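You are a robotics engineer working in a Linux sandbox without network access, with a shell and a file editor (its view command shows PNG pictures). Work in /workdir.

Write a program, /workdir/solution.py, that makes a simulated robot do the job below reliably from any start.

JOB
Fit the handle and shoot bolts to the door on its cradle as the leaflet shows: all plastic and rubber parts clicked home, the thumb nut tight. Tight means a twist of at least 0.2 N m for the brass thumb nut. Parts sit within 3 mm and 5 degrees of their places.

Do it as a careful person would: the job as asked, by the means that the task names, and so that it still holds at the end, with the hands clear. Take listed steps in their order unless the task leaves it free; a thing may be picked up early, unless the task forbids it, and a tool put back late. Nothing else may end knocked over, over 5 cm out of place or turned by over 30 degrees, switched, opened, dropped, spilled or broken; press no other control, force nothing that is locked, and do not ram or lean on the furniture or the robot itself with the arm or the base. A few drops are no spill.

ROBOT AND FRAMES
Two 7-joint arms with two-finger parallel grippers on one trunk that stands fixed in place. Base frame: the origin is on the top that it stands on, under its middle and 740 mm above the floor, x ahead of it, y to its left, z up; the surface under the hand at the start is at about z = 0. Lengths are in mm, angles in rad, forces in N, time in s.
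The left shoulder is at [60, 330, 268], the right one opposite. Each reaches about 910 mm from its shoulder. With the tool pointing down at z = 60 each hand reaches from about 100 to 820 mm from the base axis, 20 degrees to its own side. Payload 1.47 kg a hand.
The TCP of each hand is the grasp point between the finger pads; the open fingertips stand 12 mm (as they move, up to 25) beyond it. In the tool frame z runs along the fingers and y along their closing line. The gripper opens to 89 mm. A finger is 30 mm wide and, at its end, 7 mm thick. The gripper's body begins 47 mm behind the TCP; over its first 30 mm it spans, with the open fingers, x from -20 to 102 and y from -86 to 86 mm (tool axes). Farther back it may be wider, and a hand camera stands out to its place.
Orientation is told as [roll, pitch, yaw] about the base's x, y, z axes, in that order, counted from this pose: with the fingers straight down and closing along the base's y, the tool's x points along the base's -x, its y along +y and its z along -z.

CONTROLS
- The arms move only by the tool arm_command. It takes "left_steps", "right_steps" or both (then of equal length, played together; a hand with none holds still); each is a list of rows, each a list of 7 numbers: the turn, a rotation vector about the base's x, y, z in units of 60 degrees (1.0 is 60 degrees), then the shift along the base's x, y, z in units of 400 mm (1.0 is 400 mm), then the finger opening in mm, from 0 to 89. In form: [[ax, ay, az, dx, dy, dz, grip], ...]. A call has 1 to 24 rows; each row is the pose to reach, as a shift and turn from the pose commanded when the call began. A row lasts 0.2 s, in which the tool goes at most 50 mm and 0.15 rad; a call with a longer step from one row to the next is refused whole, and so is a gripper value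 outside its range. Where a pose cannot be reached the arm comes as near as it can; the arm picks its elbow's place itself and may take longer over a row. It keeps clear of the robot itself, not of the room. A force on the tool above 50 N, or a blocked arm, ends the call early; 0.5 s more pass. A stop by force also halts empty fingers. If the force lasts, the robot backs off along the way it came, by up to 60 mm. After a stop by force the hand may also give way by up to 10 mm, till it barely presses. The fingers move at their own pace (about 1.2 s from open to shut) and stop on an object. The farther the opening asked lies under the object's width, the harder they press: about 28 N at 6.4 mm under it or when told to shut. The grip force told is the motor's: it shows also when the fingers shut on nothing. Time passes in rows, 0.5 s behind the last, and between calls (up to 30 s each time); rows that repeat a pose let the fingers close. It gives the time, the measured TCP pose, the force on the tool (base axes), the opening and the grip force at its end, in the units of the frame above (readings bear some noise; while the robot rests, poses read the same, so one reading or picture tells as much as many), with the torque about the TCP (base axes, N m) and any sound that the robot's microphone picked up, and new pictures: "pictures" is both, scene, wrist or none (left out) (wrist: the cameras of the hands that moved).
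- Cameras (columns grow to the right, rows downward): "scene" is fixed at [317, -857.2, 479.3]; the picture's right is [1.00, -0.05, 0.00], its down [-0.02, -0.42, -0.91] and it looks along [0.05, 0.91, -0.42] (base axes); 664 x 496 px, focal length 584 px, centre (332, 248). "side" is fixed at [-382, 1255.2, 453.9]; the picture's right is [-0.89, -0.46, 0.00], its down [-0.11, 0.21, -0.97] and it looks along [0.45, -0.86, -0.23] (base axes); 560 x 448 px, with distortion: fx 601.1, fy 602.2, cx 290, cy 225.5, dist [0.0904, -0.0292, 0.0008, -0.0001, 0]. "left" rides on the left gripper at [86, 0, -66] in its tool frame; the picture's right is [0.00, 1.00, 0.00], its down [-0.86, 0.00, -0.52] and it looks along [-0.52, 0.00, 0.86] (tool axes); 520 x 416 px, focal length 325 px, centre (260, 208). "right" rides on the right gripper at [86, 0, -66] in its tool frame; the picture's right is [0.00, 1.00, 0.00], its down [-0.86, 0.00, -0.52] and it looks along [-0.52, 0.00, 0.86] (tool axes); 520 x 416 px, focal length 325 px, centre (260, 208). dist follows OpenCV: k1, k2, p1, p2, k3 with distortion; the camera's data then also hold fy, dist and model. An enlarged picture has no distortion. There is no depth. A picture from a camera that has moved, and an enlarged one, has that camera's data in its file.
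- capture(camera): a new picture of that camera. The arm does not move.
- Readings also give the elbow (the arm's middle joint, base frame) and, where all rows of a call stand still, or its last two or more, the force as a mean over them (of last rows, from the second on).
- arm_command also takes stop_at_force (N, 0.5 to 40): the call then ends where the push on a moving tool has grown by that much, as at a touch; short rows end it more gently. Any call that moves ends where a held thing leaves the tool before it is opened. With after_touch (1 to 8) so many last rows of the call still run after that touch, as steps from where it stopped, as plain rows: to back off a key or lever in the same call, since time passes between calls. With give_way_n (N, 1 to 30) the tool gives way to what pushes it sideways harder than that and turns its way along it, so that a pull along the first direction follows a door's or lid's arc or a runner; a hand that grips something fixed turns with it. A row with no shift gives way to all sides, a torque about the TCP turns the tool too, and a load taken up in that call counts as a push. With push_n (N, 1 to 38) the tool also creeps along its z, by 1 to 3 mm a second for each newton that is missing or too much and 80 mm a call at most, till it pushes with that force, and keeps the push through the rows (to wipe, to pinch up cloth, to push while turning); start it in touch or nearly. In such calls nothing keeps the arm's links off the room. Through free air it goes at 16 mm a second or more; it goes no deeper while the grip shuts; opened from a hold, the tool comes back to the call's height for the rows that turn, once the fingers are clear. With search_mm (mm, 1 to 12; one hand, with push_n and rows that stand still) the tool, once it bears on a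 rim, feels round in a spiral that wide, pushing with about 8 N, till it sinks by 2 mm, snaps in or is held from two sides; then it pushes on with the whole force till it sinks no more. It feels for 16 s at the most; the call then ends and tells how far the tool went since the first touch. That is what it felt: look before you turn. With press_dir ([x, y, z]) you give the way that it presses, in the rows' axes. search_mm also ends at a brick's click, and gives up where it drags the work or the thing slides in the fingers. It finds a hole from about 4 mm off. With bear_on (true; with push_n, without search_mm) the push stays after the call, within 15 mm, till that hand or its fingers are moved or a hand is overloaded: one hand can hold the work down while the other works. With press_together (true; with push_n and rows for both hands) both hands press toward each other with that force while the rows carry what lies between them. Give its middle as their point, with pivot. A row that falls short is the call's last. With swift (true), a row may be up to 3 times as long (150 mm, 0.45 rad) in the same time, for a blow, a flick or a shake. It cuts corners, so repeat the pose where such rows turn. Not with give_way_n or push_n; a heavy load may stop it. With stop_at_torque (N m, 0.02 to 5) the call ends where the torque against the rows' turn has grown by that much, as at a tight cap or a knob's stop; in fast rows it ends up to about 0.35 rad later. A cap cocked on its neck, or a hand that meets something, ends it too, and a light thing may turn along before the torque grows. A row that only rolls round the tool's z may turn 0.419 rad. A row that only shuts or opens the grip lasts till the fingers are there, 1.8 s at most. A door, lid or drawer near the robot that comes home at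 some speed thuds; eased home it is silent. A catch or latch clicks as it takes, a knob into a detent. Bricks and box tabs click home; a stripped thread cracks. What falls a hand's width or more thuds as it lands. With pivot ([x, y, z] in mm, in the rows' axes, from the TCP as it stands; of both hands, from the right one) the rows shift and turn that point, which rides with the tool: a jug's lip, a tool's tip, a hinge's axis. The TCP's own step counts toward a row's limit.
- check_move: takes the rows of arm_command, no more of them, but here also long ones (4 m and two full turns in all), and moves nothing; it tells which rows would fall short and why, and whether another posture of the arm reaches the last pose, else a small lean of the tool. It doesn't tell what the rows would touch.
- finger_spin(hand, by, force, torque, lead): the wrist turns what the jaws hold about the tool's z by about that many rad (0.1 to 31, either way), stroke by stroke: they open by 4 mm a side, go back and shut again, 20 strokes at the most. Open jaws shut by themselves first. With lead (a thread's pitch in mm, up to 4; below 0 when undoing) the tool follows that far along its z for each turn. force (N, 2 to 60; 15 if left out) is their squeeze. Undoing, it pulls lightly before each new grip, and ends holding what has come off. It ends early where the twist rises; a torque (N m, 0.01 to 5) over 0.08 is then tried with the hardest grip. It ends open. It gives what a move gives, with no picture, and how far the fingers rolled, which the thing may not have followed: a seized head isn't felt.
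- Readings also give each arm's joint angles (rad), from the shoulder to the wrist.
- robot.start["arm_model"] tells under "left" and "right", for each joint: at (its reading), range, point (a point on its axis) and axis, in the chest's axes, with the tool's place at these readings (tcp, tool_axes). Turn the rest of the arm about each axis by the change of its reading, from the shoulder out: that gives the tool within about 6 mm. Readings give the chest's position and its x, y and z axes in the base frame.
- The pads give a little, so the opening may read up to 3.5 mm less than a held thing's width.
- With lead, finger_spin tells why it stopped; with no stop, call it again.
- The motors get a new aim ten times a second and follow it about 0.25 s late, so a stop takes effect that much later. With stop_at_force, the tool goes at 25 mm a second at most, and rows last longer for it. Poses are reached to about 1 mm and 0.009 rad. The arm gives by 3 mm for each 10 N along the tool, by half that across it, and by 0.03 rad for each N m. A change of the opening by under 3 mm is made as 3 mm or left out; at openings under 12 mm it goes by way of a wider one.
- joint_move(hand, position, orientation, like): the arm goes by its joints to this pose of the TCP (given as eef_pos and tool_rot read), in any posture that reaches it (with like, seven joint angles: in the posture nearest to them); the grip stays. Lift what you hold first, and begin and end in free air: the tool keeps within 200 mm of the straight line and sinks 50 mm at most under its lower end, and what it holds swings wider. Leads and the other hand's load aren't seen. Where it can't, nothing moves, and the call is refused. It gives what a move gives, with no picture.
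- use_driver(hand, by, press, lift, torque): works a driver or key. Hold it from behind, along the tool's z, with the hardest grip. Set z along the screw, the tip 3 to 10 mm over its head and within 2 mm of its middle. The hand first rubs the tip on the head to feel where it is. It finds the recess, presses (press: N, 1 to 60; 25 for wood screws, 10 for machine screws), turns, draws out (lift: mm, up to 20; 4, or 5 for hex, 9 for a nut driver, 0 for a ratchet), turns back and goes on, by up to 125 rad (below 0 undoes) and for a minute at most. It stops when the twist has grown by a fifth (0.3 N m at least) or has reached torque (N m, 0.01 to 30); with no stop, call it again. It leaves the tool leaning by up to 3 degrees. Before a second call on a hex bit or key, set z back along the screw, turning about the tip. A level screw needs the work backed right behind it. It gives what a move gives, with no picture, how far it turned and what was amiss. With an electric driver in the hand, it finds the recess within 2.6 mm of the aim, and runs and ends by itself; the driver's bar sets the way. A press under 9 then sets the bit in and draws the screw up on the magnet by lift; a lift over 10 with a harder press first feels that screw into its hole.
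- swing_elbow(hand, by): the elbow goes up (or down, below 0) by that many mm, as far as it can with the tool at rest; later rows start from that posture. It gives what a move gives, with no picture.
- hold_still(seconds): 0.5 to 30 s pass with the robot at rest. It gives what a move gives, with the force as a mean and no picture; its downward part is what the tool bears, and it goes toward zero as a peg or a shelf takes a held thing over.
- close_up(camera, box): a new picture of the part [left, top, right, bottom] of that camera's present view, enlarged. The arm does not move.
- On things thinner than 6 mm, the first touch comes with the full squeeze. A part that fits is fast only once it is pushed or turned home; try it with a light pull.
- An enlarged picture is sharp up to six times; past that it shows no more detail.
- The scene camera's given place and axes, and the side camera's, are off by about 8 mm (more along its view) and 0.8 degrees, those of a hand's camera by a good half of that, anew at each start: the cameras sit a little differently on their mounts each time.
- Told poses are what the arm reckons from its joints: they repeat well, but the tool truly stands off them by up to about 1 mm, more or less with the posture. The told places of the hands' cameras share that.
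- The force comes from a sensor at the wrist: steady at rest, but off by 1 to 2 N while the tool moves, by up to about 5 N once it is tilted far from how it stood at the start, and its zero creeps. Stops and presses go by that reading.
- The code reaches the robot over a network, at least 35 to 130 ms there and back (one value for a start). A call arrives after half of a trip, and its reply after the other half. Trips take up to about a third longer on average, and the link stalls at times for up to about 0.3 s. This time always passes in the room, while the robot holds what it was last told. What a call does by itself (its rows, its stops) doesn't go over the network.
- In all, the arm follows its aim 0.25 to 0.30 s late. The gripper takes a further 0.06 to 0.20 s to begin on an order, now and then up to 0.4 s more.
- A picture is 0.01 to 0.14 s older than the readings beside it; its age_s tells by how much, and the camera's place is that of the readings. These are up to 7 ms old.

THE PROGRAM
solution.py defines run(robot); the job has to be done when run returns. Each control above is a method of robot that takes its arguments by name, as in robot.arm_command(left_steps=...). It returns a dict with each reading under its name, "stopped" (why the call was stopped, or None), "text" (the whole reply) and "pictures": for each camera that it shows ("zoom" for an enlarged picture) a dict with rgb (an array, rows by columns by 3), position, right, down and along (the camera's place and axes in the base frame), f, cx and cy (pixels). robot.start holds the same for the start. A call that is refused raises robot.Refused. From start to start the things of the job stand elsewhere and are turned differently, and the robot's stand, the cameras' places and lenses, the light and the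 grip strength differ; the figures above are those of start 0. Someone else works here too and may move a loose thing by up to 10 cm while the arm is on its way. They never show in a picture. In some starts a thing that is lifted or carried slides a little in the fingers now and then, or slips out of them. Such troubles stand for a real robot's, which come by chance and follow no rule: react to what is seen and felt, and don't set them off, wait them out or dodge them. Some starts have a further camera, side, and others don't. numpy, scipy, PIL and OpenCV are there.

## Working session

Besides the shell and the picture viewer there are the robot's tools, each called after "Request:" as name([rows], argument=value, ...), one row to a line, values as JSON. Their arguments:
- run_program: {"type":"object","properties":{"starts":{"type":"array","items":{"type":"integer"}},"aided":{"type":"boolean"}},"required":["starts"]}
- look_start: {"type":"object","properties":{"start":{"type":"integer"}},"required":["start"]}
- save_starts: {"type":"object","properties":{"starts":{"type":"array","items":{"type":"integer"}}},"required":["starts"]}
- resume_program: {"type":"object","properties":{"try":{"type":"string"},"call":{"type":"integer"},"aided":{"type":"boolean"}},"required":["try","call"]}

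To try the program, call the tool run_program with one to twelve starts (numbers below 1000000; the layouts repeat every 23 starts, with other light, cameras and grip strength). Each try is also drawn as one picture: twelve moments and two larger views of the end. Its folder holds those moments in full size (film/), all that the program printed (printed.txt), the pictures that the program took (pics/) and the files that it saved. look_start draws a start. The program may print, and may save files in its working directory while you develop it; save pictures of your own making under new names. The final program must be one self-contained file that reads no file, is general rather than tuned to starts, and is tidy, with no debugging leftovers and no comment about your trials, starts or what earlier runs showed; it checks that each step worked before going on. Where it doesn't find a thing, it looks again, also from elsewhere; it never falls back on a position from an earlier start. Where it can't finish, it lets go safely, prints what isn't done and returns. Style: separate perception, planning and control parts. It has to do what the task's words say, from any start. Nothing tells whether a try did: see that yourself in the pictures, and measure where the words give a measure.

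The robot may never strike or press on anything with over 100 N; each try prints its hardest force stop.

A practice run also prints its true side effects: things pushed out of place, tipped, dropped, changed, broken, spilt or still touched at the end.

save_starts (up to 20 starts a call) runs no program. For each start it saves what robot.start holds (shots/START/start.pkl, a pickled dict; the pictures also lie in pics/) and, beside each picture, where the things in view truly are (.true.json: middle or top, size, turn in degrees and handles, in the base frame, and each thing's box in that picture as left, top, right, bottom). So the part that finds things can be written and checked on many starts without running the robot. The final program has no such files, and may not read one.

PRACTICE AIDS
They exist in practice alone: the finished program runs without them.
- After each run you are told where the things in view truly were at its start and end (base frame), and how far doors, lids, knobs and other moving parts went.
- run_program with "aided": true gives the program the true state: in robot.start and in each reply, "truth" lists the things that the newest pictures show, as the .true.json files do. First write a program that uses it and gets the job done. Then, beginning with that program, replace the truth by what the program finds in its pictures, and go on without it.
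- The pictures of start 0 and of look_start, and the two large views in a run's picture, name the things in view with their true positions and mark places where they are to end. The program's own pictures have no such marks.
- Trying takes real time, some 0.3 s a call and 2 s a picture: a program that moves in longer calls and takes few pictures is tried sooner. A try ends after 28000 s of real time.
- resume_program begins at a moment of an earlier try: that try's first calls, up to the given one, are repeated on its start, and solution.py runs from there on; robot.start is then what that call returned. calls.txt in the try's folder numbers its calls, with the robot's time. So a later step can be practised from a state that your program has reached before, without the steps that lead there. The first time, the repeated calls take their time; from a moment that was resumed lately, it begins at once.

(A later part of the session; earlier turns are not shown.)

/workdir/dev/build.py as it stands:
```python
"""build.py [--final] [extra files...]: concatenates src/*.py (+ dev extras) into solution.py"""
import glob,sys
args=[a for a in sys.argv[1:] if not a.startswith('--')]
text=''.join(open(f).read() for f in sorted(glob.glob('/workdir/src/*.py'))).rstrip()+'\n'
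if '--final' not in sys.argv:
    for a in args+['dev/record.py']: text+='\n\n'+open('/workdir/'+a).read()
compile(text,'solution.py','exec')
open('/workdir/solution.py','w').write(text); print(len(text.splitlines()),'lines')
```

```bash
cd /workdir && python dev/build.py dev/trace.py && wc -l src/*.py solution.py
```

```text
2485 lines
   267 src/10_geometry.py
   289 src/20_shapes.py
   210 src/30_fit.py
   301 src/35_bench.py
    72 src/40_kinematics.py
   402 src/45_planner.py
   182 src/60_control.py
   659 src/70_job.py
  2485 solution.py
  4867 total
```

```bash
cd /workdir && cat src/70_job.py
```

```text
# ======================================================================================
# The job
# ======================================================================================

class Stuck(Exception):
    """A step cannot be finished."""


class Worker:
    """Looks around the bench and moves parts on it."""

    def __init__(self, robot):
        self.rig, self.bench = Rig(robot), Bench()
        self.hands = self.rig.hands
        self.failed = []  # hands and tool poses that led to trouble
        self.board_moved = False
        self.load = None  # the hand, the part, its pose in the tool frame and its width

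    def planner(self, *without):
        return Planner(self.bench, self.hands, without, self.failed)

    def others(self, part, *more):
        return self.bench.solids([part, *more]).near(part.middle, part.kind.radius + 150)

    # ---------------------------------------------------------------- getting about

    def go(self, hand, target, alone=True):
        """Takes a hand to a pose in free air, with the other one out of its way."""
        if alone:
            self.park(self.hands[1 - hand.side])
        if self.load and self.load[0] is hand:
            _, part, held, _ = self.load
            way = self.planner(part).way(hand, target, apply(held, part.shape.points[::4]))
        else:
            way = self.planner().way(hand, target)
        if way is None:
            raise Trouble(f"there is no free way for the {hand.name} hand")
        hand.follow(*way)

    def park(self, hand):
        if not hand.parked:
            self.go(hand, self.planner().parking(hand), alone=False)
            hand.parked = True

    def face(self, point, reach, pitch, part=None, hands=None, **wishes):
        """Brings a camera to where it sees a point from so far off, and gives its hand."""
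        for _ in range(3):
            choice = self.planner(part).viewpoint(hands or self.hands, np.array(point, float), reach, pitch, **wishes)
            if choice is None:
                break
            try:
                self.go(*choice)
                return choice[0]
            except Trouble:
                self.failed.append(choice)
        raise Trouble(f"no camera can be brought to see {np.round(point)}")

    # ---------------------------------------------------------------- looking

    def sweep(self, points, height, heading=0.0):
        """Views straight down on some points, as far as they can be reached."""
        views = []
        for point in points:
            try:
                hand = self.face(point, height, 0.55, heading=heading)
                views.append(hand.overview())
            except Trouble as trouble:
                print(trouble)
        return views

    def calibrate(self, hand, door):
        """Finds how the hand's camera sits, from views of the door from several sides. Gives the door's pose."""
        for _ in range(3):
            middle, sightings, views = door[:3, 3] * (1, 1, 0), [], []
            towards = (hand.kinematics.shoulder - middle) * (1, 1, 0)
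            point = middle + unit(towards) * np.clip(np.linalg.norm(towards) - 550, 0, 110)
            while len(sightings) < 4 and len(views) < 6:
                views.append(self.face(point, 330, 0.25, hands=[hand], unlike=views).look(point, 600))
                found = find_door(views[-1], middle, 130, 130)
                if found.score > 0.38 and found.seen > 150:
                    sightings.append((views[-1], found.pose))
            if len(sightings) >= 3:
                hand.correction, door, spread = mount_correction(sightings)
                if spread < 2.5:
                    return door
        raise Stuck(f"the {hand.name} camera could not be calibrated")

    def explore(self):
        """Finds the door, calibrates the cameras on it, and maps the bench around it."""
        bench = self.bench
        for hand in self.hands:
            self.park(hand)
        views = []
        for y, heading in ((-150, 0), (200, 0), (-500, 0), (0, PI), (-350, PI), (450, 0), (-750, 0)):
            views += self.sweep([(350, y, 0)], 520, heading)
            found = find_door(views[-1], (440, y, 0), 200, 400) if views else Fit(None, 0, 0)
            if found.score > 0.38 and found.seen > 200:
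                break
        else:
            raise Stuck("the door was not found")
        door = found.pose
        for hand in self.hands[::-1]:
            hand.jaws(0)
            door = self.calibrate(hand, door)
            own = [y for y in door[1, 3] + np.array([50, -210, -470, 310]) if (y > 40) == (hand.side == 0)]
            views += self.sweep([(330, y, 0) for y in own if abs(y - views[0].eye[1]) > 60], 520)
        for view in views:
            view.pose = view.told @ min(self.hands, key=lambda hand: hand.name != view.camera).correction
        bench.door = bench.add(DOOR, door)
        for attempt in range(3):
            found = find_flat(CRADLE, views, (280, door[1, 3], 0), 110, 150, (-0.05, 0, 0.05), bench.door.solids)
            if found.score > 0.3:
                break
            views += self.sweep([(250, door[1, 3] + 200 * attempt - 100, 0)], 420, PI)
        else:
            raise Stuck("the cradle was not found")
        bench.cradle = bench.add(CRADLE, found.pose)
        bench.find_fixtures(views)
        bench.scan(views, KINDS)

    def see_board(self):
        """Looks again where the kit board lies, if it may have been dragged."""
        board, moved, self.board_moved = self.bench.board, self.board_moved, False
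        if moved:
            views = self.sweep([board.middle], 340)
            yaws = yaw_of(board.pose) + np.array([-0.06, 0, 0.06])
            found = find_flat(BOARD, views, board.middle, 24, 24, yaws, self.bench.solids([board]), cell=2.0)
            if found.score > 0.3:
                board.pose = found.pose

    def searches(self, kind):
        """Looks for a kind of part in ever more thorough ways, pausing after each."""
        x, y, _ = self.bench.cradle.pose[:3, 3]
        for height, heading, xs, ys, thorough in (
                (520, PI, [350], (40, -220, -480, 300), False),
                (280, 0, [x], (-110, 110), True),
                (360, PI / 2, [170, 480], (-450, -230, -10, 210, 400), True),
                (360, -PI / 2, [120, 340, 560], (-520, -310, -100, 110, 320), True)):
            for point in itertools.product(xs, np.add(ys, y), [0]):
                self.bench.scan(self.sweep([point], height, heading), [kind], thorough)
                yield

    def inspect(self, part):
        """Looks at a part from close by and notes its pose; tells whether it is there."""
        kind, middle, others = part.kind, part.middle, self.others(part)
        reach, width, radius = 190 + kind.radius, 2 * kind.radius + 60, min(kind.radius, 25)
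        headings = [wrap(yaw_of(part.pose) + PI / 2, PI) + a for a in (0, PI)] if kind is BOLT else [None, None]
        hand = self.face(middle, reach, 0.25, part, radius=radius, heading=headings[0])
        views = [hand.look(middle, width)]
        found = pose_from_one(kind, part.pose, views[0], others)
        doubtful = part.failures or (kind is BOLT and middle[2] > CRADLE_TOP)
        if doubtful or found.score * outline_share(kind, found.pose, views[0], others) < 0.5:
            hints = [found.pose, part.pose] if found.score > 0.45 else [part.pose, found.pose]
            hand = self.face(middle, reach, 0.1, part, radius=radius, unlike=views, heading=headings[1])
            views.append(hand.look(middle, width))
            found = pose_from_two(kind, hints, views, others)
            share = np.mean([outline_share(kind, found.pose, view, others) for view in views])
            if found.score * max(share, 0.55) < 0.3:
                self.bench.dismiss(part)
                self.bench.scan([hand.overview()], [kind])
                return False
        part.pose, part.views, part.score = found.pose, views, 1.0
        self.bench.drop_doubles(part)
        return True

    def find(self, kind, near):
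        """A loose part of a kind, seen from close by. One that is near a point comes first."""
        searches = self.searches(kind)
        for _ in range(60):
            parts = self.bench.loose([kind])
            if parts:
                part = min(parts, key=lambda p: (np.linalg.norm(p.middle - near) > 30, p.failures // 2, not p.views))
                if part.views or self.inspect(part):
                    return part
            elif next(searches, "none left") == "none left":
                break
        raise Stuck(f"no {kind.name} was found")

    # ---------------------------------------------------------------- handling

    def check_load(self):
        hand, part, held, width = self.load
        part.pose = hand.pose @ held
        if not hand.holds(width):
            raise Trouble(f"the fingers don't hold the {part.kind.name} as they should")

    def pick(self, part, grip):
        """Takes a part and lifts it a little. Tells False if a light pull shows that it is fast."""
        hand, kind = grip.hand, part.kind
        self.go(hand, shifted(grip.tool, HEADROOM * Z))
        hand.jaws(grip.opening)
        view, part.views = hand.look(part.middle, 2 * kind.radius + 40), []
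        found = fit(kind.shape, grip.part, [view], RESTING, (4, 2, 1, 0.5), self.others(part))
        if found.score < 0.35 or kind.misfit(found.pose, grip.part) > 4:
            raise Trouble(f"the {kind.name} is not where it was seen")
        held = inverse(grip.tool) @ grip.part
        tool = found.pose @ inverse(held)
        closing = tool[:3, 1]
        if abs(closing[2]) > 0.15:
            hand.move(shifted(tool, 15 * unit(Z - closing[2] * closing)), stride=5, stop_at_force=5)
        hand.move(tool, stride=5, stop_at_force=5)
        if distance(hand.pose, tool) > 2.5:
            raise Trouble(f"the fingers met something on their way to the {kind.name}")
        hand.jaws(0)
        if not hand.holds(grip.width):
            hand.jaws(grip.opening)
            raise Trouble(f"the fingers did not shut on the {kind.name} as they should")
        offset = apply(inverse(hand.pose), tool[:3, 3]) * (1, 0, 1)
        self.load = hand, part, shifted(held, offset), grip.width
        if self.bench.door.solids.clearance(part.middle[None])[0] < 40 and part.middle[2] > CRADLE_TOP:
            for _ in range(3):
                hand.move(shifted(tool, 9 * Z), stride=2, stop_at_force=4)
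                if hand.pose[2, 3] > tool[2, 3] + 4:
                    break
            else:
                self.let_go(grip.opening)
                return False
        hand.rise(30)
        self.check_load()
        return True

    def let_go(self, opening):
        hand, part, held, _ = self.load
        part.pose, self.load = hand.pose @ held, None
        hand.jaws(opening)
        hand.rise(HEADROOM)

    def hover(self, grip, berths):
        """Carries the load over its berth and looks how it sits in the fingers.

        Where it has slid, another way to place it is planned. Gives the grip and the view.
        """
        hand, part, held, width = self.load
        planner = self.planner(part)
        for _ in range(4):
            below = planner.coarse.room_at([grip.part], part.shape.points[::4])[0, 0]
            self.go(hand, shifted(grip.tool, (max(-below, 0) + 24) * Z))
            self.check_load()
            view = hand.look((part.middle + apply(grip.part, part.kind.middle)) / 2, 2 * part.kind.radius + 70)
            found = pose_in_hand(part.kind, part.pose, hand.pose, view)
            slid = part.kind.misfit(found.pose, part.pose) > part.kind.tolerance
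            held = inverse(hand.pose) @ found.pose
            self.load = hand, part, held, width
            self.check_load()
            if not slid:
                return grip, view
            grip = (planner.placement(hand, part.kind, held, width, [grip.berth, *berths])
                    or planner.placement_aside(hand, part, held, width))
            if grip is None:
                break
        raise Trouble(f"the {part.kind.name} has slid in the fingers")

    def lower(self, hand, target, grip):
        """Lowers the load till it is home or nearly. Where it catches, the hand yields, then feels for the hole."""
        bottom = target[2, 3] - min(grip.berth.release + 1, grip.room - 0.3)
        hand.move(shifted(target, (hand.pose[2, 3] - target[2, 3]) * Z), rest=1)
        hand.move(shifted(target, (bottom - target[2, 3]) * Z), stride=4.5, stop_at_force=3)
        for push in ({"push_n": 6, "give_way_n": 1.5}, *[{"push_n": 8, "search_mm": 3}] * 3):
            height = hand.pose[2, 3] - target[2, 3]
            if height < 1.6 or grip.berth.anchor is None or distance(hand.pose, shifted(target, height * Z)) > 6:
                break
            self.board_moved |= grip.berth.anchor is self.bench.board
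            hand.bear_down(4, **push)
            hand.change_push(-max(hand.force[2], 0))
            self.check_load()
            if hand.pose[2, 3] > target[2, 3] + 1.6:
                hand.move(shifted(hand.pose, (bottom - hand.pose[2, 3]) * Z), stride=4.5, stop_at_force=3)
        return hand.pose[2, 3] < target[2, 3] + 1.6 or grip.berth.anchor is None

    def place(self, grip, berths=()):
        """Puts the load down at a berth, lets go and looks whether it is there."""
        hand, part = self.load[:2]
        for _ in range(2):
            grip, view = self.hover(grip, berths)
            berth, seat = grip.berth, grip.part
            if berth.anchor:
                seat = seat_as_seen(seat, berth.anchor, [view], self.others(part, berth.anchor) + part.solids)
            held = self.load[2]
            if not part.kind.folds:
                seat = pose(align((grip.tool @ held)[:3, 2], seat[:3, 2]) @ (grip.tool @ held)[:3, :3], seat[:3, 3])
            if self.lower(hand, seat @ inverse(held), grip):
                break
            hand.rise(25)
        else:
            raise Trouble(f"the {part.kind.name} did not go into its place")
        self.let_go(grip.opening)
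        lying = shifted(seat, (berth.perch - berth.release) * Z)
        view = hand.look(apply(lying, part.kind.middle), 2 * part.kind.radius + 50)
        found = fit(part.shape, lying, [view], (0.02, 0.02, 0.1, 2, 2, 0.5), (2.5, 1.2, 0.6), self.others(part))
        part.pose, part.failures = lying, 0
        if found.score > 0.42 and part.kind.misfit(found.pose, lying) < 5:
            part.pose, part.views = found.pose, [view] * (part.kind is not BOLT)

    def carry(self, part, goals=None):
        """Takes a part one stage towards one of the goals, or aside. Tells False if it proves to be fast."""
        self.see_board()
        planner = self.planner(part)
        _, first, second = planner.journey(part, goals)
        if first is None:
            part.failures += 1
            self.make_room(part, goals)
            return True
        grip = first
< truncated lines 304-344 >
...     hand.jaws(0)
            hand.reach(tool, stride=5, stop_at_force=5)
            hand.move(shifted(tool, shift + 3 * unit(shift)), stride=5, stop_at_force=6)
            part.pose = shifted(part.pose, (hand.pose - tool)[:3, 3] * (1, 1, 0))
            hand.move(shifted(hand.pose, -3 * unit(shift)))
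        except Trouble:
            self.failed.append((hand, tool))
            raise
        finally:
            part.views = []
            hand.rise(HEADROOM)
        return True

    def make_room(self, part, goals):
        """Helps a part that can't be taken: by moving aside a loose part near it or its goal, or by pushing it."""
        if part.failures == 1:
            part.views = []
            return
        places = np.array([part.middle] + [apply(goal.pose, part.kind.middle) for goal in goals or ()])
        spans = {other: np.linalg.norm(places - other.middle, axis=1).min() - other.kind.radius
                 for other in self.bench.loose() if other is not part and other.failures < 2}
        other = min(spans, key=spans.get, default=None)
        near = other is not None and spans[other] < 70
        if near and (other.views or self.inspect(other)):
            if self.planner(other).journey(other)[1]:
                self.carry(other)
                other.failures += 1
                return
            other.failures += 2
        if not self.shove(part) and not (near and self.shove(other)):
            part.views = []
            raise Trouble(f"no way was found to take the {part.kind.name}")


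class Fitter(Worker):
    """Does the leaflet's steps."""

    CARE = 10.0

    def attempts(self, count, what):
        for _ in range(count):
            yield
        raise Stuck(f"{what} failed again and again")

    def seat(self, x, y, z, release, anchor, perch=0.0, yaw=0.0):
        """A berth given in the frame of the door."""
        return Berth(self.bench.door.pose @ at(x, y, z, yaw), release, self.CARE, anchor, perch)

    def seat_under(self, part, berth):
        """A berth's pose as the views of a part show it, if they show the part at home or perched there."""
        kind = part.kind
        if np.linalg.norm(part.middle - apply(berth.pose, kind.middle)) > 15:
            return None
        seat = seat_as_seen(berth.pose, berth.anchor, part.views, self.others(part, berth.anchor) + part.solids)
        sight = part.middle - part.views[0].eye  # a single view doesn't tell how far off the part is
        for height in (0, berth.perch):
            rise = np.clip(apply(seat, kind.middle)[2] + height - part.middle[2], -2.5, 2.5) * (len(part.views) == 1)
            if kind.misfit(shifted(part.pose, rise * sight / sight[2]), shifted(seat, height * Z)) < kind.tolerance:
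                return seat
        return None

    def fit_part(self, kind, berth, fasten=None):
        """Brings a part to its seat and makes it fast there."""
        tries, fast = 0, False
        for _ in self.attempts(24, f"fitting a {kind.name}"):
            try:
                part = self.find(kind, apply(berth.pose, kind.middle))
                seat = self.seat_under(part, berth)
                if seat is None or tries >= 2:
                    self.rig.clicked, tries = False, 0
                    fast = not self.carry(part, [berth]) and seat is not None
                    if not fast:
                        continue
                tries += 1
                if fasten is None or fasten(part, berth._replace(pose=seat)) or (fast and kind is not NUT):
                    break
                part.views = []
            except Trouble as trouble:
                print(trouble)
        part.loose = False
        part.pose = part.pose if kind is CRANK else kind.twin(seat, part.pose)

    def bring_tips(self, part, point, gap, opening, leans):
        """Brings the fingertips over a point of a seated part. Gives the hand and the pose that touches it."""
        choice = self.planner(part).touch(point, gap, opening - gap, leans)
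        if choice is None:
            raise Trouble(f"the fingers can't get at the {part.kind.name}")
        hand, tool = choice
        try:
            self.go(hand, shifted(tool, HEADROOM * Z))
        except Trouble:
            self.failed.append(choice)
            raise
        hand.jaws(opening)
        return choice

    def press(self, part, berth):
        """Presses a part home with the fingertips; tells whether it clicked."""
        point = apply(berth.pose, part.shape.solids.corners[:, 2].max() * Z)
        gap = 15.0 if part.kind is BUSH else 0.0
        hand, tool = self.bring_tips(part, point, gap, gap, np.radians((0,) if gap else (0, 8, -8, 16, -16)))
        hand.move(shifted(tool, (berth.perch + 3.5) * Z), stride=5, stop_at_force=5)
        if distance(hand.pose, tool) < berth.perch + 6:
            hand.bear_down(8, push_n=37, give_way_n=2)
            if not self.rig.clicked:
                hand.change_push(43 - max(hand.force[2], 35))
            hand.change_push(-max(hand.force[2], 0))
        hand.rise(HEADROOM)
        if not self.rig.clicked:
            self.failed.append((hand, tool))
        return self.rig.clicked

    def tighten(self, nut, berth):
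        """Runs the nut down the stud; tells whether it then resists a twist of over 0.2 N m."""
        lowest = berth.pose[2, 3] + 4
        hand, tool = self.bring_tips(nut, np.r_[nut.pose[:2, 3], max(nut.pose[2, 3] + 4, lowest)], 24.8, 38.0, [0.0])
        hand.reach(tool, stride=5, stop_at_force=5)
        twist = 0.0
        for _ in range(7):
            reply = self.rig.call("finger_spin", hand=hand.name, by=31, force=20, torque=0.27, lead=1)
            hand.opening = hand.gap
            hand.move(shifted(hand.pose, max(lowest + fingertip(24.8) - hand.pose[2, 3], 0) * Z))
            if reply["stopped"] and "twist" in reply["stopped"]:
                twist = self.try_twist(hand)
                if twist > 0.215:
                    break
        hand.rise(60)
        view = hand.look(apply(berth.pose, NUT.middle), 70)
        seat = seat_as_seen(berth.pose, self.bench.fitted(CRANK)[0], [view], self.others(nut, *self.bench.fitted(CRANK)))
        found = fit(NUT.shape, seat, [view], (0.01, 0.01, 0.01, 0.3, 0.3, 4), (4, 2, 1, 0.5), self.others(nut))
        nut.pose = found.pose
        print(f"the thumb nut resists {twist:.2f} N m, {found.pose[2, 3] - seat[2, 3]:.1f} mm above its seat")
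        return twist > 0.215 and found.pose[2, 3] - seat[2, 3] < 2.5

    def try_twist(self, hand):
        """Turns the nut on with the hardest grip, and gives the largest twist that it resisted."""
        opening, twists = hand.opening, []
        hand.jaws(0)
        rest = hand.twist
        for _ in range(4):
            self.rig.play({hand: [hand.pose @ at(yaw=0.012 * k) for k in (1, 2, 2)]})
            twists.append(abs(hand.twist - rest))
            if twists[-1] > 0.25:
                break
        hand.jaws(opening)
        return max(twists)

    # ---------------------------------------------------------------- the door

    def clear_cradle(self):
        """Moves aside the loose parts that lie on the cradle or in the door, or close to where the door is held."""
        bench = self.bench
        bench.scan(self.sweep([bench.cradle.pose[:3, 3]], 400), SMALL_KINDS)
        for _ in self.attempts(20, "clearing the cradle"):
            parts = [part for part in bench.loose() for thing in (bench.cradle, bench.door)
                     if np.all(np.abs(apply(inverse(thing.pose), part.middle)[:2]) < (76, 196))]
            if not parts:
                return
            try:
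                if parts[0].views or self.inspect(parts[0]):
                    self.carry(parts[0])
            except Trouble as trouble:
                print(trouble)

    def see_door(self):
        """The door's pose, from above its last known place."""
        bench, door = self.bench, self.bench.door
        others = bench.solids([door])
        for heading in (0, PI, PI / 2):
            views = self.sweep([door.pose[:3, 3]], 420, heading)
            poses = [door.pose, bench.cradle.pose @ at(z=CRADLE_TOP)]
            poses += [find_door(view, door.pose[:3, 3], 130, 130).pose for view in views]
            found = best_fit(DOOR, poses, views, (0.05, 0.05, 0.05, 6, 6, 3), (6, 3, 1.5, 0.8), others)
            if found.score > 0.36 and found.seen > 200:
                return found.pose
        raise Stuck("the door is lost from sight")

    def move_both(self, grips, door, **options):
        return self.rig.move({hand: door @ grip for hand, grip in grips.items()}, **options)

    def set_jaws(self, opening):
        for hand in self.hands:
            hand.opening = opening
        self.rig.play({hand: [hand.pose] for hand in self.hands})

    def holds_door(self):
        return all(0.7 < hand.gap < 5 for hand in self.hands)

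    def carry_door(self, seat):
        """Lifts the door with both hands and lowers it over the spindle."""
        door = self.bench.door
        grips = self.planner(door).door_grips(door.pose, seat)
        if grips is None:
            raise Trouble("no way was found to hold the door")
        order = sorted(self.hands, key=lambda hand: hand.parked)
        for hand in order:
            self.go(hand, shifted(door.pose @ grips[hand], 60 * Z), alone=False)
        self.set_jaws(18)
        targets = {}
        for hand in self.hands:
            found = fit(DOOR, door.pose, [hand.look(apply(hand.pose, (0, 0, 70)), 300)],
                        (0.003, 0.003, 0.01, 3, 3, 0.5), (4, 2, 1, 0.5), self.bench.solids([door]))
            if found.score < 0.3 or distance(found.pose @ grips[hand], door.pose @ grips[hand]) > 5:
                raise Trouble("the door is not where it was seen")
            targets[hand] = shifted(door.pose @ grips[hand], (found.pose @ grips[hand] - door.pose @ grips[hand])[:3, 3])
        try:
            if self.rig.move(targets, stride=5, stop_at_force=6):
                raise Trouble("the fingers met something on their way to the door")
            self.set_jaws(0)
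            grips = {hand: inverse(door.pose) @ hand.pose for hand in self.hands}
            for waypoint in (shifted(door.pose, 12 * Z), shifted(door.pose, (112 - door.pose[2, 3]) * Z),
                             shifted(seat, 60 * Z)):
                if not self.holds_door() or self.move_both(grips, waypoint, stride=25):
                    raise Trouble("the door is not held as it should be")
                door.pose = waypoint
            views = [hand.look(apply(hand.pose, (0, 0, 30)), 300) for hand in self.hands]
            found = fit(DOOR, door.pose, views, (0.02, 0.02, 0.02, 3, 3, 3), (6, 3, 1.5, 0.8))
            if found.score > 0.35 and np.abs(apply(found.pose, DOOR.points) - apply(door.pose, DOOR.points)).max() > 2.5:
                grips = {hand: inverse(found.pose) @ hand.pose for hand in self.hands}
                self.move_both(grips, door.pose, stride=10)
            for _ in range(2):
                self.move_both(grips, shifted(seat, -1.0 * Z), stride=4.5, stop_at_force=8)
            door.pose = seat
        except Trouble:
            if any(hand.gap < 5 for hand in self.hands):
                self.rig.move({hand: shifted(hand.pose, (30 - hand.pose[2, 3]) * Z) for hand in self.hands},
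                              stride=5, stop_at_force=6)
            raise
        finally:
            self.set_jaws(18)
            self.rig.move({hand: shifted(hand.pose, 70 * Z) for hand in self.hands}, stride=30)

    def lay_door(self):
        door, seat = self.bench.door, self.bench.cradle.pose @ at(z=CRADLE_TOP)
        self.clear_cradle()
        for _ in self.attempts(6, "laying the door on the cradle"):
            door.pose = self.see_door()
            if np.abs(apply(door.pose, DOOR.points) - apply(seat, DOOR.points)).max() < 3.5:
                door.pose = seat
                return
            try:
                self.carry_door(seat)
            except Trouble as trouble:
                print(trouble)

    # ---------------------------------------------------------------- the steps

    def steps(self):
        """The leaflet's steps in their order, each with what does it."""
        bench = self.bench

        def last(kind):
            return bench.fitted(kind)[-1]

        def pin(side):
            x, y, _ = apply(inverse(bench.door.pose) @ CRANK.twin(last(CRANK).pose, bench.door.pose), (20 * side, 0, 0))
            return x, y

        def handle():
            seat = bench.cradle.pose @ at(SPINDLE_X, 0, CRADLE_FLOOR, -PI / 2)
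            self.clear_cradle()
            self.fit_part(HANDLE, Berth(seat, 0.5, self.CARE, bench.cradle))

        def bolt(side):
            x, y = pin(side)
            yaw = np.arctan2(-180 * side - y, SPINDLE_X + 20 * side - x)
            self.fit_part(BOLT, self.seat(x, y, BOSS_TOP, 4, last(CRANK), yaw=yaw))

        def lay(kind, z, release, anchor):
            self.fit_part(kind, self.seat(*hub, z, release, anchor))

        def click(kind, place, z, anchor):
            self.fit_part(kind, self.seat(*place, z, 2.5, anchor, perch=1.7), self.press)

        def nut():
            self.fit_part(NUT, self.seat(*hub, 33, 6.5, last(WASHER), perch=6), self.tighten)

        hub = (SPINDLE_X, 0)
        yield "look at the bench", self.explore
        yield "put the handle into its nest", handle
        yield "lay the door on the cradle", self.lay_door
        yield "click the bush home", lambda: click(BUSH, hub, 6, last(HANDLE))
        yield "put the crank on the spindle", lambda: lay(CRANK, 14, 0.5, last(HANDLE))
        for side in (-1, 1):
            yield "put a shoot bolt on its pin", lambda side=side: bolt(side)
        for side in (-1, 1):
            yield "click a clip home", lambda side=side: click(CLIP, pin(side), 22, last(CRANK))
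        for boss in GUIDE_BOSSES:
            yield "click a bolt guide home", lambda boss=boss: click(GUIDE, boss, BOSS_TOP, bench.door)
        yield "put the washer on", lambda: lay(WASHER, 30, 1, last(CRANK))
        yield "tighten the thumb nut", nut
        for boss in BUFFER_BOSSES:
            yield "click a buffer home", lambda boss=boss: click(BUFFER, boss, 12, bench.door)

    def work(self):
        """Does the steps; gives those that are not done."""
        steps = list(self.steps())
        try:
            while steps:
                steps[0][1]()
                print("done:", steps.pop(0)[0])
        except (Stuck, Trouble) as trouble:
            print(trouble)
        for hand in self.hands:
            try:
                if self.load and self.load[0] is hand:
                    self.recover(hand)
                self.park(hand)
            except Trouble as trouble:
                print(trouble)
        return [name for name, _ in steps]


def run(robot):
    undone = Fitter(robot).work()
    print("NOT DONE: " + "; ".join(undone) if undone else "All steps are done.")
```

```bash
cd /workdir && sed -n 300,348p src/70_job.py; cat src/60_control.py
```

```text
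            part.failures += 1
            self.make_room(part, goals)
            return True
        grip = first
        try:
            if not self.pick(part, first):
                return False
            grip = second
            self.place(second, planner.stands(part.kind))
        except Trouble:
            self.failed.append((grip.hand, grip.tool))
            part.failures += 1
            self.recover(grip.hand)
            raise
        return True

    def recover(self, hand):
        """Frees a hand after trouble, setting down what it holds on a free spot."""
        hand.rise(30)
        if not self.load:
            return
        _, part, held, _ = self.load
        part.pose = hand.pose @ held
        if hand.gap < 1.5:
            self.load = None
            part.pose = shifted(part.pose, (self.others(part).level_under(part.middle) + 8 - part.middle[2]) * Z)
            return
        grip = self.planner(part).placement_aside(hand, part, held, hand.gap + 2)
        try:
            if grip:
                self.go(hand, shifted(grip.tool, 40 * Z))
        except Trouble as trouble:
            print(trouble)
        hand.move(shifted(hand.pose, -hand.pose[2, 3] * Z), stride=5, stop_at_force=3)
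        self.let_go(min(hand.gap + 12, 89))

    def shove(self, part):
        """Pushes a part to where it lies more freely; tells whether there was a way to."""
        choice = self.planner(part).shove(part)
        if choice is None:
            return False
        hand, tool, shift = choice
        try:
            self.go(hand, shifted(tool, HEADROOM * Z))
            hand.jaws(0)
            hand.reach(tool, stride=5, stop_at_force=5)
            hand.move(shifted(tool, shift + 3 * unit(shift)), stride=5, stop_at_force=6)
            part.pose = shifted(part.pose, (hand.pose - tool)[:3, 3] * (1, 1, 0))
            hand.move(shifted(hand.pose, -3 * unit(shift)))
# ======================================================================================
# Control
# ======================================================================================

class Trouble(Exception):
    """A step did not go as planned."""


class Rig:
    """The robot, with its newest readings."""

    def __init__(self, robot):
        self.robot, self.readings = robot, robot.start
        self.hands = [Hand(self, side, name) for side, name in enumerate(("left", "right"))]
        self.clicked = False

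    def call(self, control, **arguments):
        try:
            self.readings = getattr(self.robot, control)(**arguments)
        except self.robot.Refused as refusal:
            raise Trouble(f"{control} was refused: {refusal}") from None
        self.clicked |= any(word in str(self.readings.get("heard")) for word in ("snap", "click"))
        return self.readings

    def play(self, paths, **options):
        """Runs rows that take each hand through its poses; tells why they were stopped."""
        steps = {hand.name + "_steps": hand.rows(path) for hand, path in paths.items()}
        return self.call("arm_command", **steps, **options)["stopped"]

    def move(self, targets, stride=45.0, rest=0, **options):
        """Takes hands straight to their targets, by so many mm a row, and rests for some rows."""
        steps = {hand: difference(target, hand.pose) for hand, target in targets.items()}
        count = int(np.ceil(max(max(np.linalg.norm(s[:3]) / 0.14, np.linalg.norm(s[3:]) / stride, 1)
                                for s in steps.values())))
        calls = int(np.ceil(count / (24 - rest)))
        count = int(np.ceil(count / calls))
        shares = np.minimum(np.arange(1, count + rest + 1) / count, 1) / calls
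        for _ in range(calls):
            paths = {hand: [moved(hand.pose, step * share) for share in shares] for hand, step in steps.items()}
            stopped = self.play(paths, **options)
            if stopped:
                return stopped
        return None


class Hand:
    """One arm with its gripper and its camera."""

    def __init__(self, rig, side, name):
        self.rig, self.side, self.name = rig, side, name
        start = rig.readings
        chest = pose(np.array(start["chest axes"]).T, start["chest position"])
        self.kinematics = Kinematics(start["arm_model"][name], chest)
        self.opening = min(self.gap, 89.0)
        self.lens = View(start["pictures"][name], name)
        self.mount = inverse(self.pose) @ self.lens.told
        self.correction = np.eye(4)
        self.parked = False

    def _reading(self, key):
        return self.rig.readings[f"{self.name}_{key}"]

    @property
    def pose(self):
        return pose(Rotation.from_euler("xyz", self._reading("tool_rot")).as_matrix() @ TOOL_DOWN,
                    self._reading("eef_pos"))

    @property
    def joints(self):
        return np.array(self._reading("joint angles"))

    @property
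    def gap(self):
        return self._reading("finger_gap")

    @property
    def force(self):
        return np.array(self._reading("force"))

    @property
    def twist(self):
        return float(self.pose[:3, 2] @ self._reading("wrist_torque"))

    def holds(self, width):
        return max(width - 6, 1.5) < self.gap < width + 2.5

    def rows(self, path):
        scale = np.repeat([PI / 3, 400.0], 3)
        return [[*map(float, difference(T, self.pose) / scale), float(self.opening)] for T in path]

    def move(self, target, **options):
        return self.rig.move({self: target}, **options)

    def reach(self, target, **options):
        """A straight move that has to arrive."""
        if distance(self.pose, target) > 1.5:
            stopped = self.move(target, **options)
            if distance(self.pose, target) > 3:
                raise Trouble(f"the {self.name} hand did not get there: {stopped}")

    def rise(self, height):
        """Goes straight up, and on where only a change of its load has stopped it."""
        top = shifted(self.pose, height * Z)
        if "left the tool" in (self.move(top, stride=30) or ""):
            self.move(top, stride=30)

    def jaws(self, opening):
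        if abs(opening - self.opening) > 2:
            self.opening = opening
            self.rig.play({self: [self.pose]})

    def bear_down(self, rows, **options):
        """Pushes straight down for some rows."""
        return self.rig.play({self: [self.pose] * rows}, press_dir=[0, 0, -1], **options)

    def change_push(self, newtons):
        """Presses down so much harder, or less, making up for how the arm yields: upward and outward."""
        outward = unit((self.pose[:3, 3] - self.kinematics.shoulder) * (1, 1, 0))
        self.move(shifted(self.pose, -newtons * (0.25 * outward + 0.5 * Z)), stride=7 if newtons < 0 else 2)

    def _swing(self, target, joints):
        orientation = Rotation.from_matrix(target[:3, :3] @ TOOL_DOWN).as_euler("xyz")
        stopped = self.rig.call("joint_move", hand=self.name, position=target[:3, 3].tolist(),
                                orientation=orientation.tolist(), like=joints.tolist())["stopped"]
        if stopped:
            raise Trouble(f"the {self.name} arm was stopped: {stopped}")

    def lead(self, tools):
        """Takes the tool through a line of poses that lie close together."""
        path = [self.pose]
        for T in tools:
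            step = difference(T, path[-1])
            count = int(max(np.linalg.norm(step[:3]) / 0.12, np.linalg.norm(step[3:]) / 40)) + 1
            path += [moved(path[-1], step * (k + 1) / count) for k in range(count)]
        for k in range(1, len(path), 18):
            stopped = self.rig.play({self: path[k:k + 18]})
            if stopped:
                raise Trouble(f"the {self.name} arm was stopped: {stopped}")

    def follow(self, outward, joints, inward):
        """Takes a planned way. Where the arm won't go by its joints, the tool is led along the same path."""
        self.parked = False
        for T in outward:
            self.reach(T)
        tools = [*self.kinematics.chain(joints)[0][:-1], inward[0]]
        span = np.abs(joints[-1] - joints[0])
        ends = np.linspace(0, len(joints) - 1, int(max(span[0] / 1.1, span[4] / 1.6)) + 2).round().astype(int)
        for first, last in zip(ends, ends[1:]):
            try:
                self._swing(tools[last], joints[last])
            except Trouble:
                if distance(self.pose, tools[first]) > 20:
                    raise
                self.lead(tools[first + 1:last + 1])
        for T in inward:
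            self.reach(T)

    def _close_up(self, corner, size):
        box = [*map(float, corner), *map(float, np.minimum(corner + size, self.lens.size))]
        return self.rig.robot.close_up(camera=self.name, box=box)["pictures"]["zoom"]

    def _view(self, picture):
        return View(picture, self.name, self.correction, finger_solids(self.gap).placed(self.pose))

    def look(self, point, width):
        """An enlarged view that shows so many mm around a point."""
        self.lens.pose = self.pose @ self.mount @ self.correction
        size = self.lens.size * np.clip(width / self.lens.pixel_size(point) / self.lens.size[1], 1 / 6, 1)
        corner = np.clip(self.lens.project(point) - size / 2, 0, self.lens.size - size)
        return self._view(self._close_up(corner, size))

    def overview(self):
        """The camera's whole view, put together from four enlarged tiles of matched brightness."""
        size = self.lens.size / 2
        pictures = [self._close_up(size * corner, size) for corner in ((0, 0), (1, 0), (0, 1), (1, 1))]
        a, b, c, d = (picture["rgb"].astype(np.float32) + 1 for picture in pictures)
        b *= np.median(a[:, -1] / b[:, 0], axis=0)
        c *= np.median(a[-1] / c[0], axis=0)
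        d *= np.median(b[-1] / d[0], axis=0)
        return self._view(dict(pictures[0], rgb=np.vstack([np.hstack([a, b]), np.hstack([c, d])])))
```

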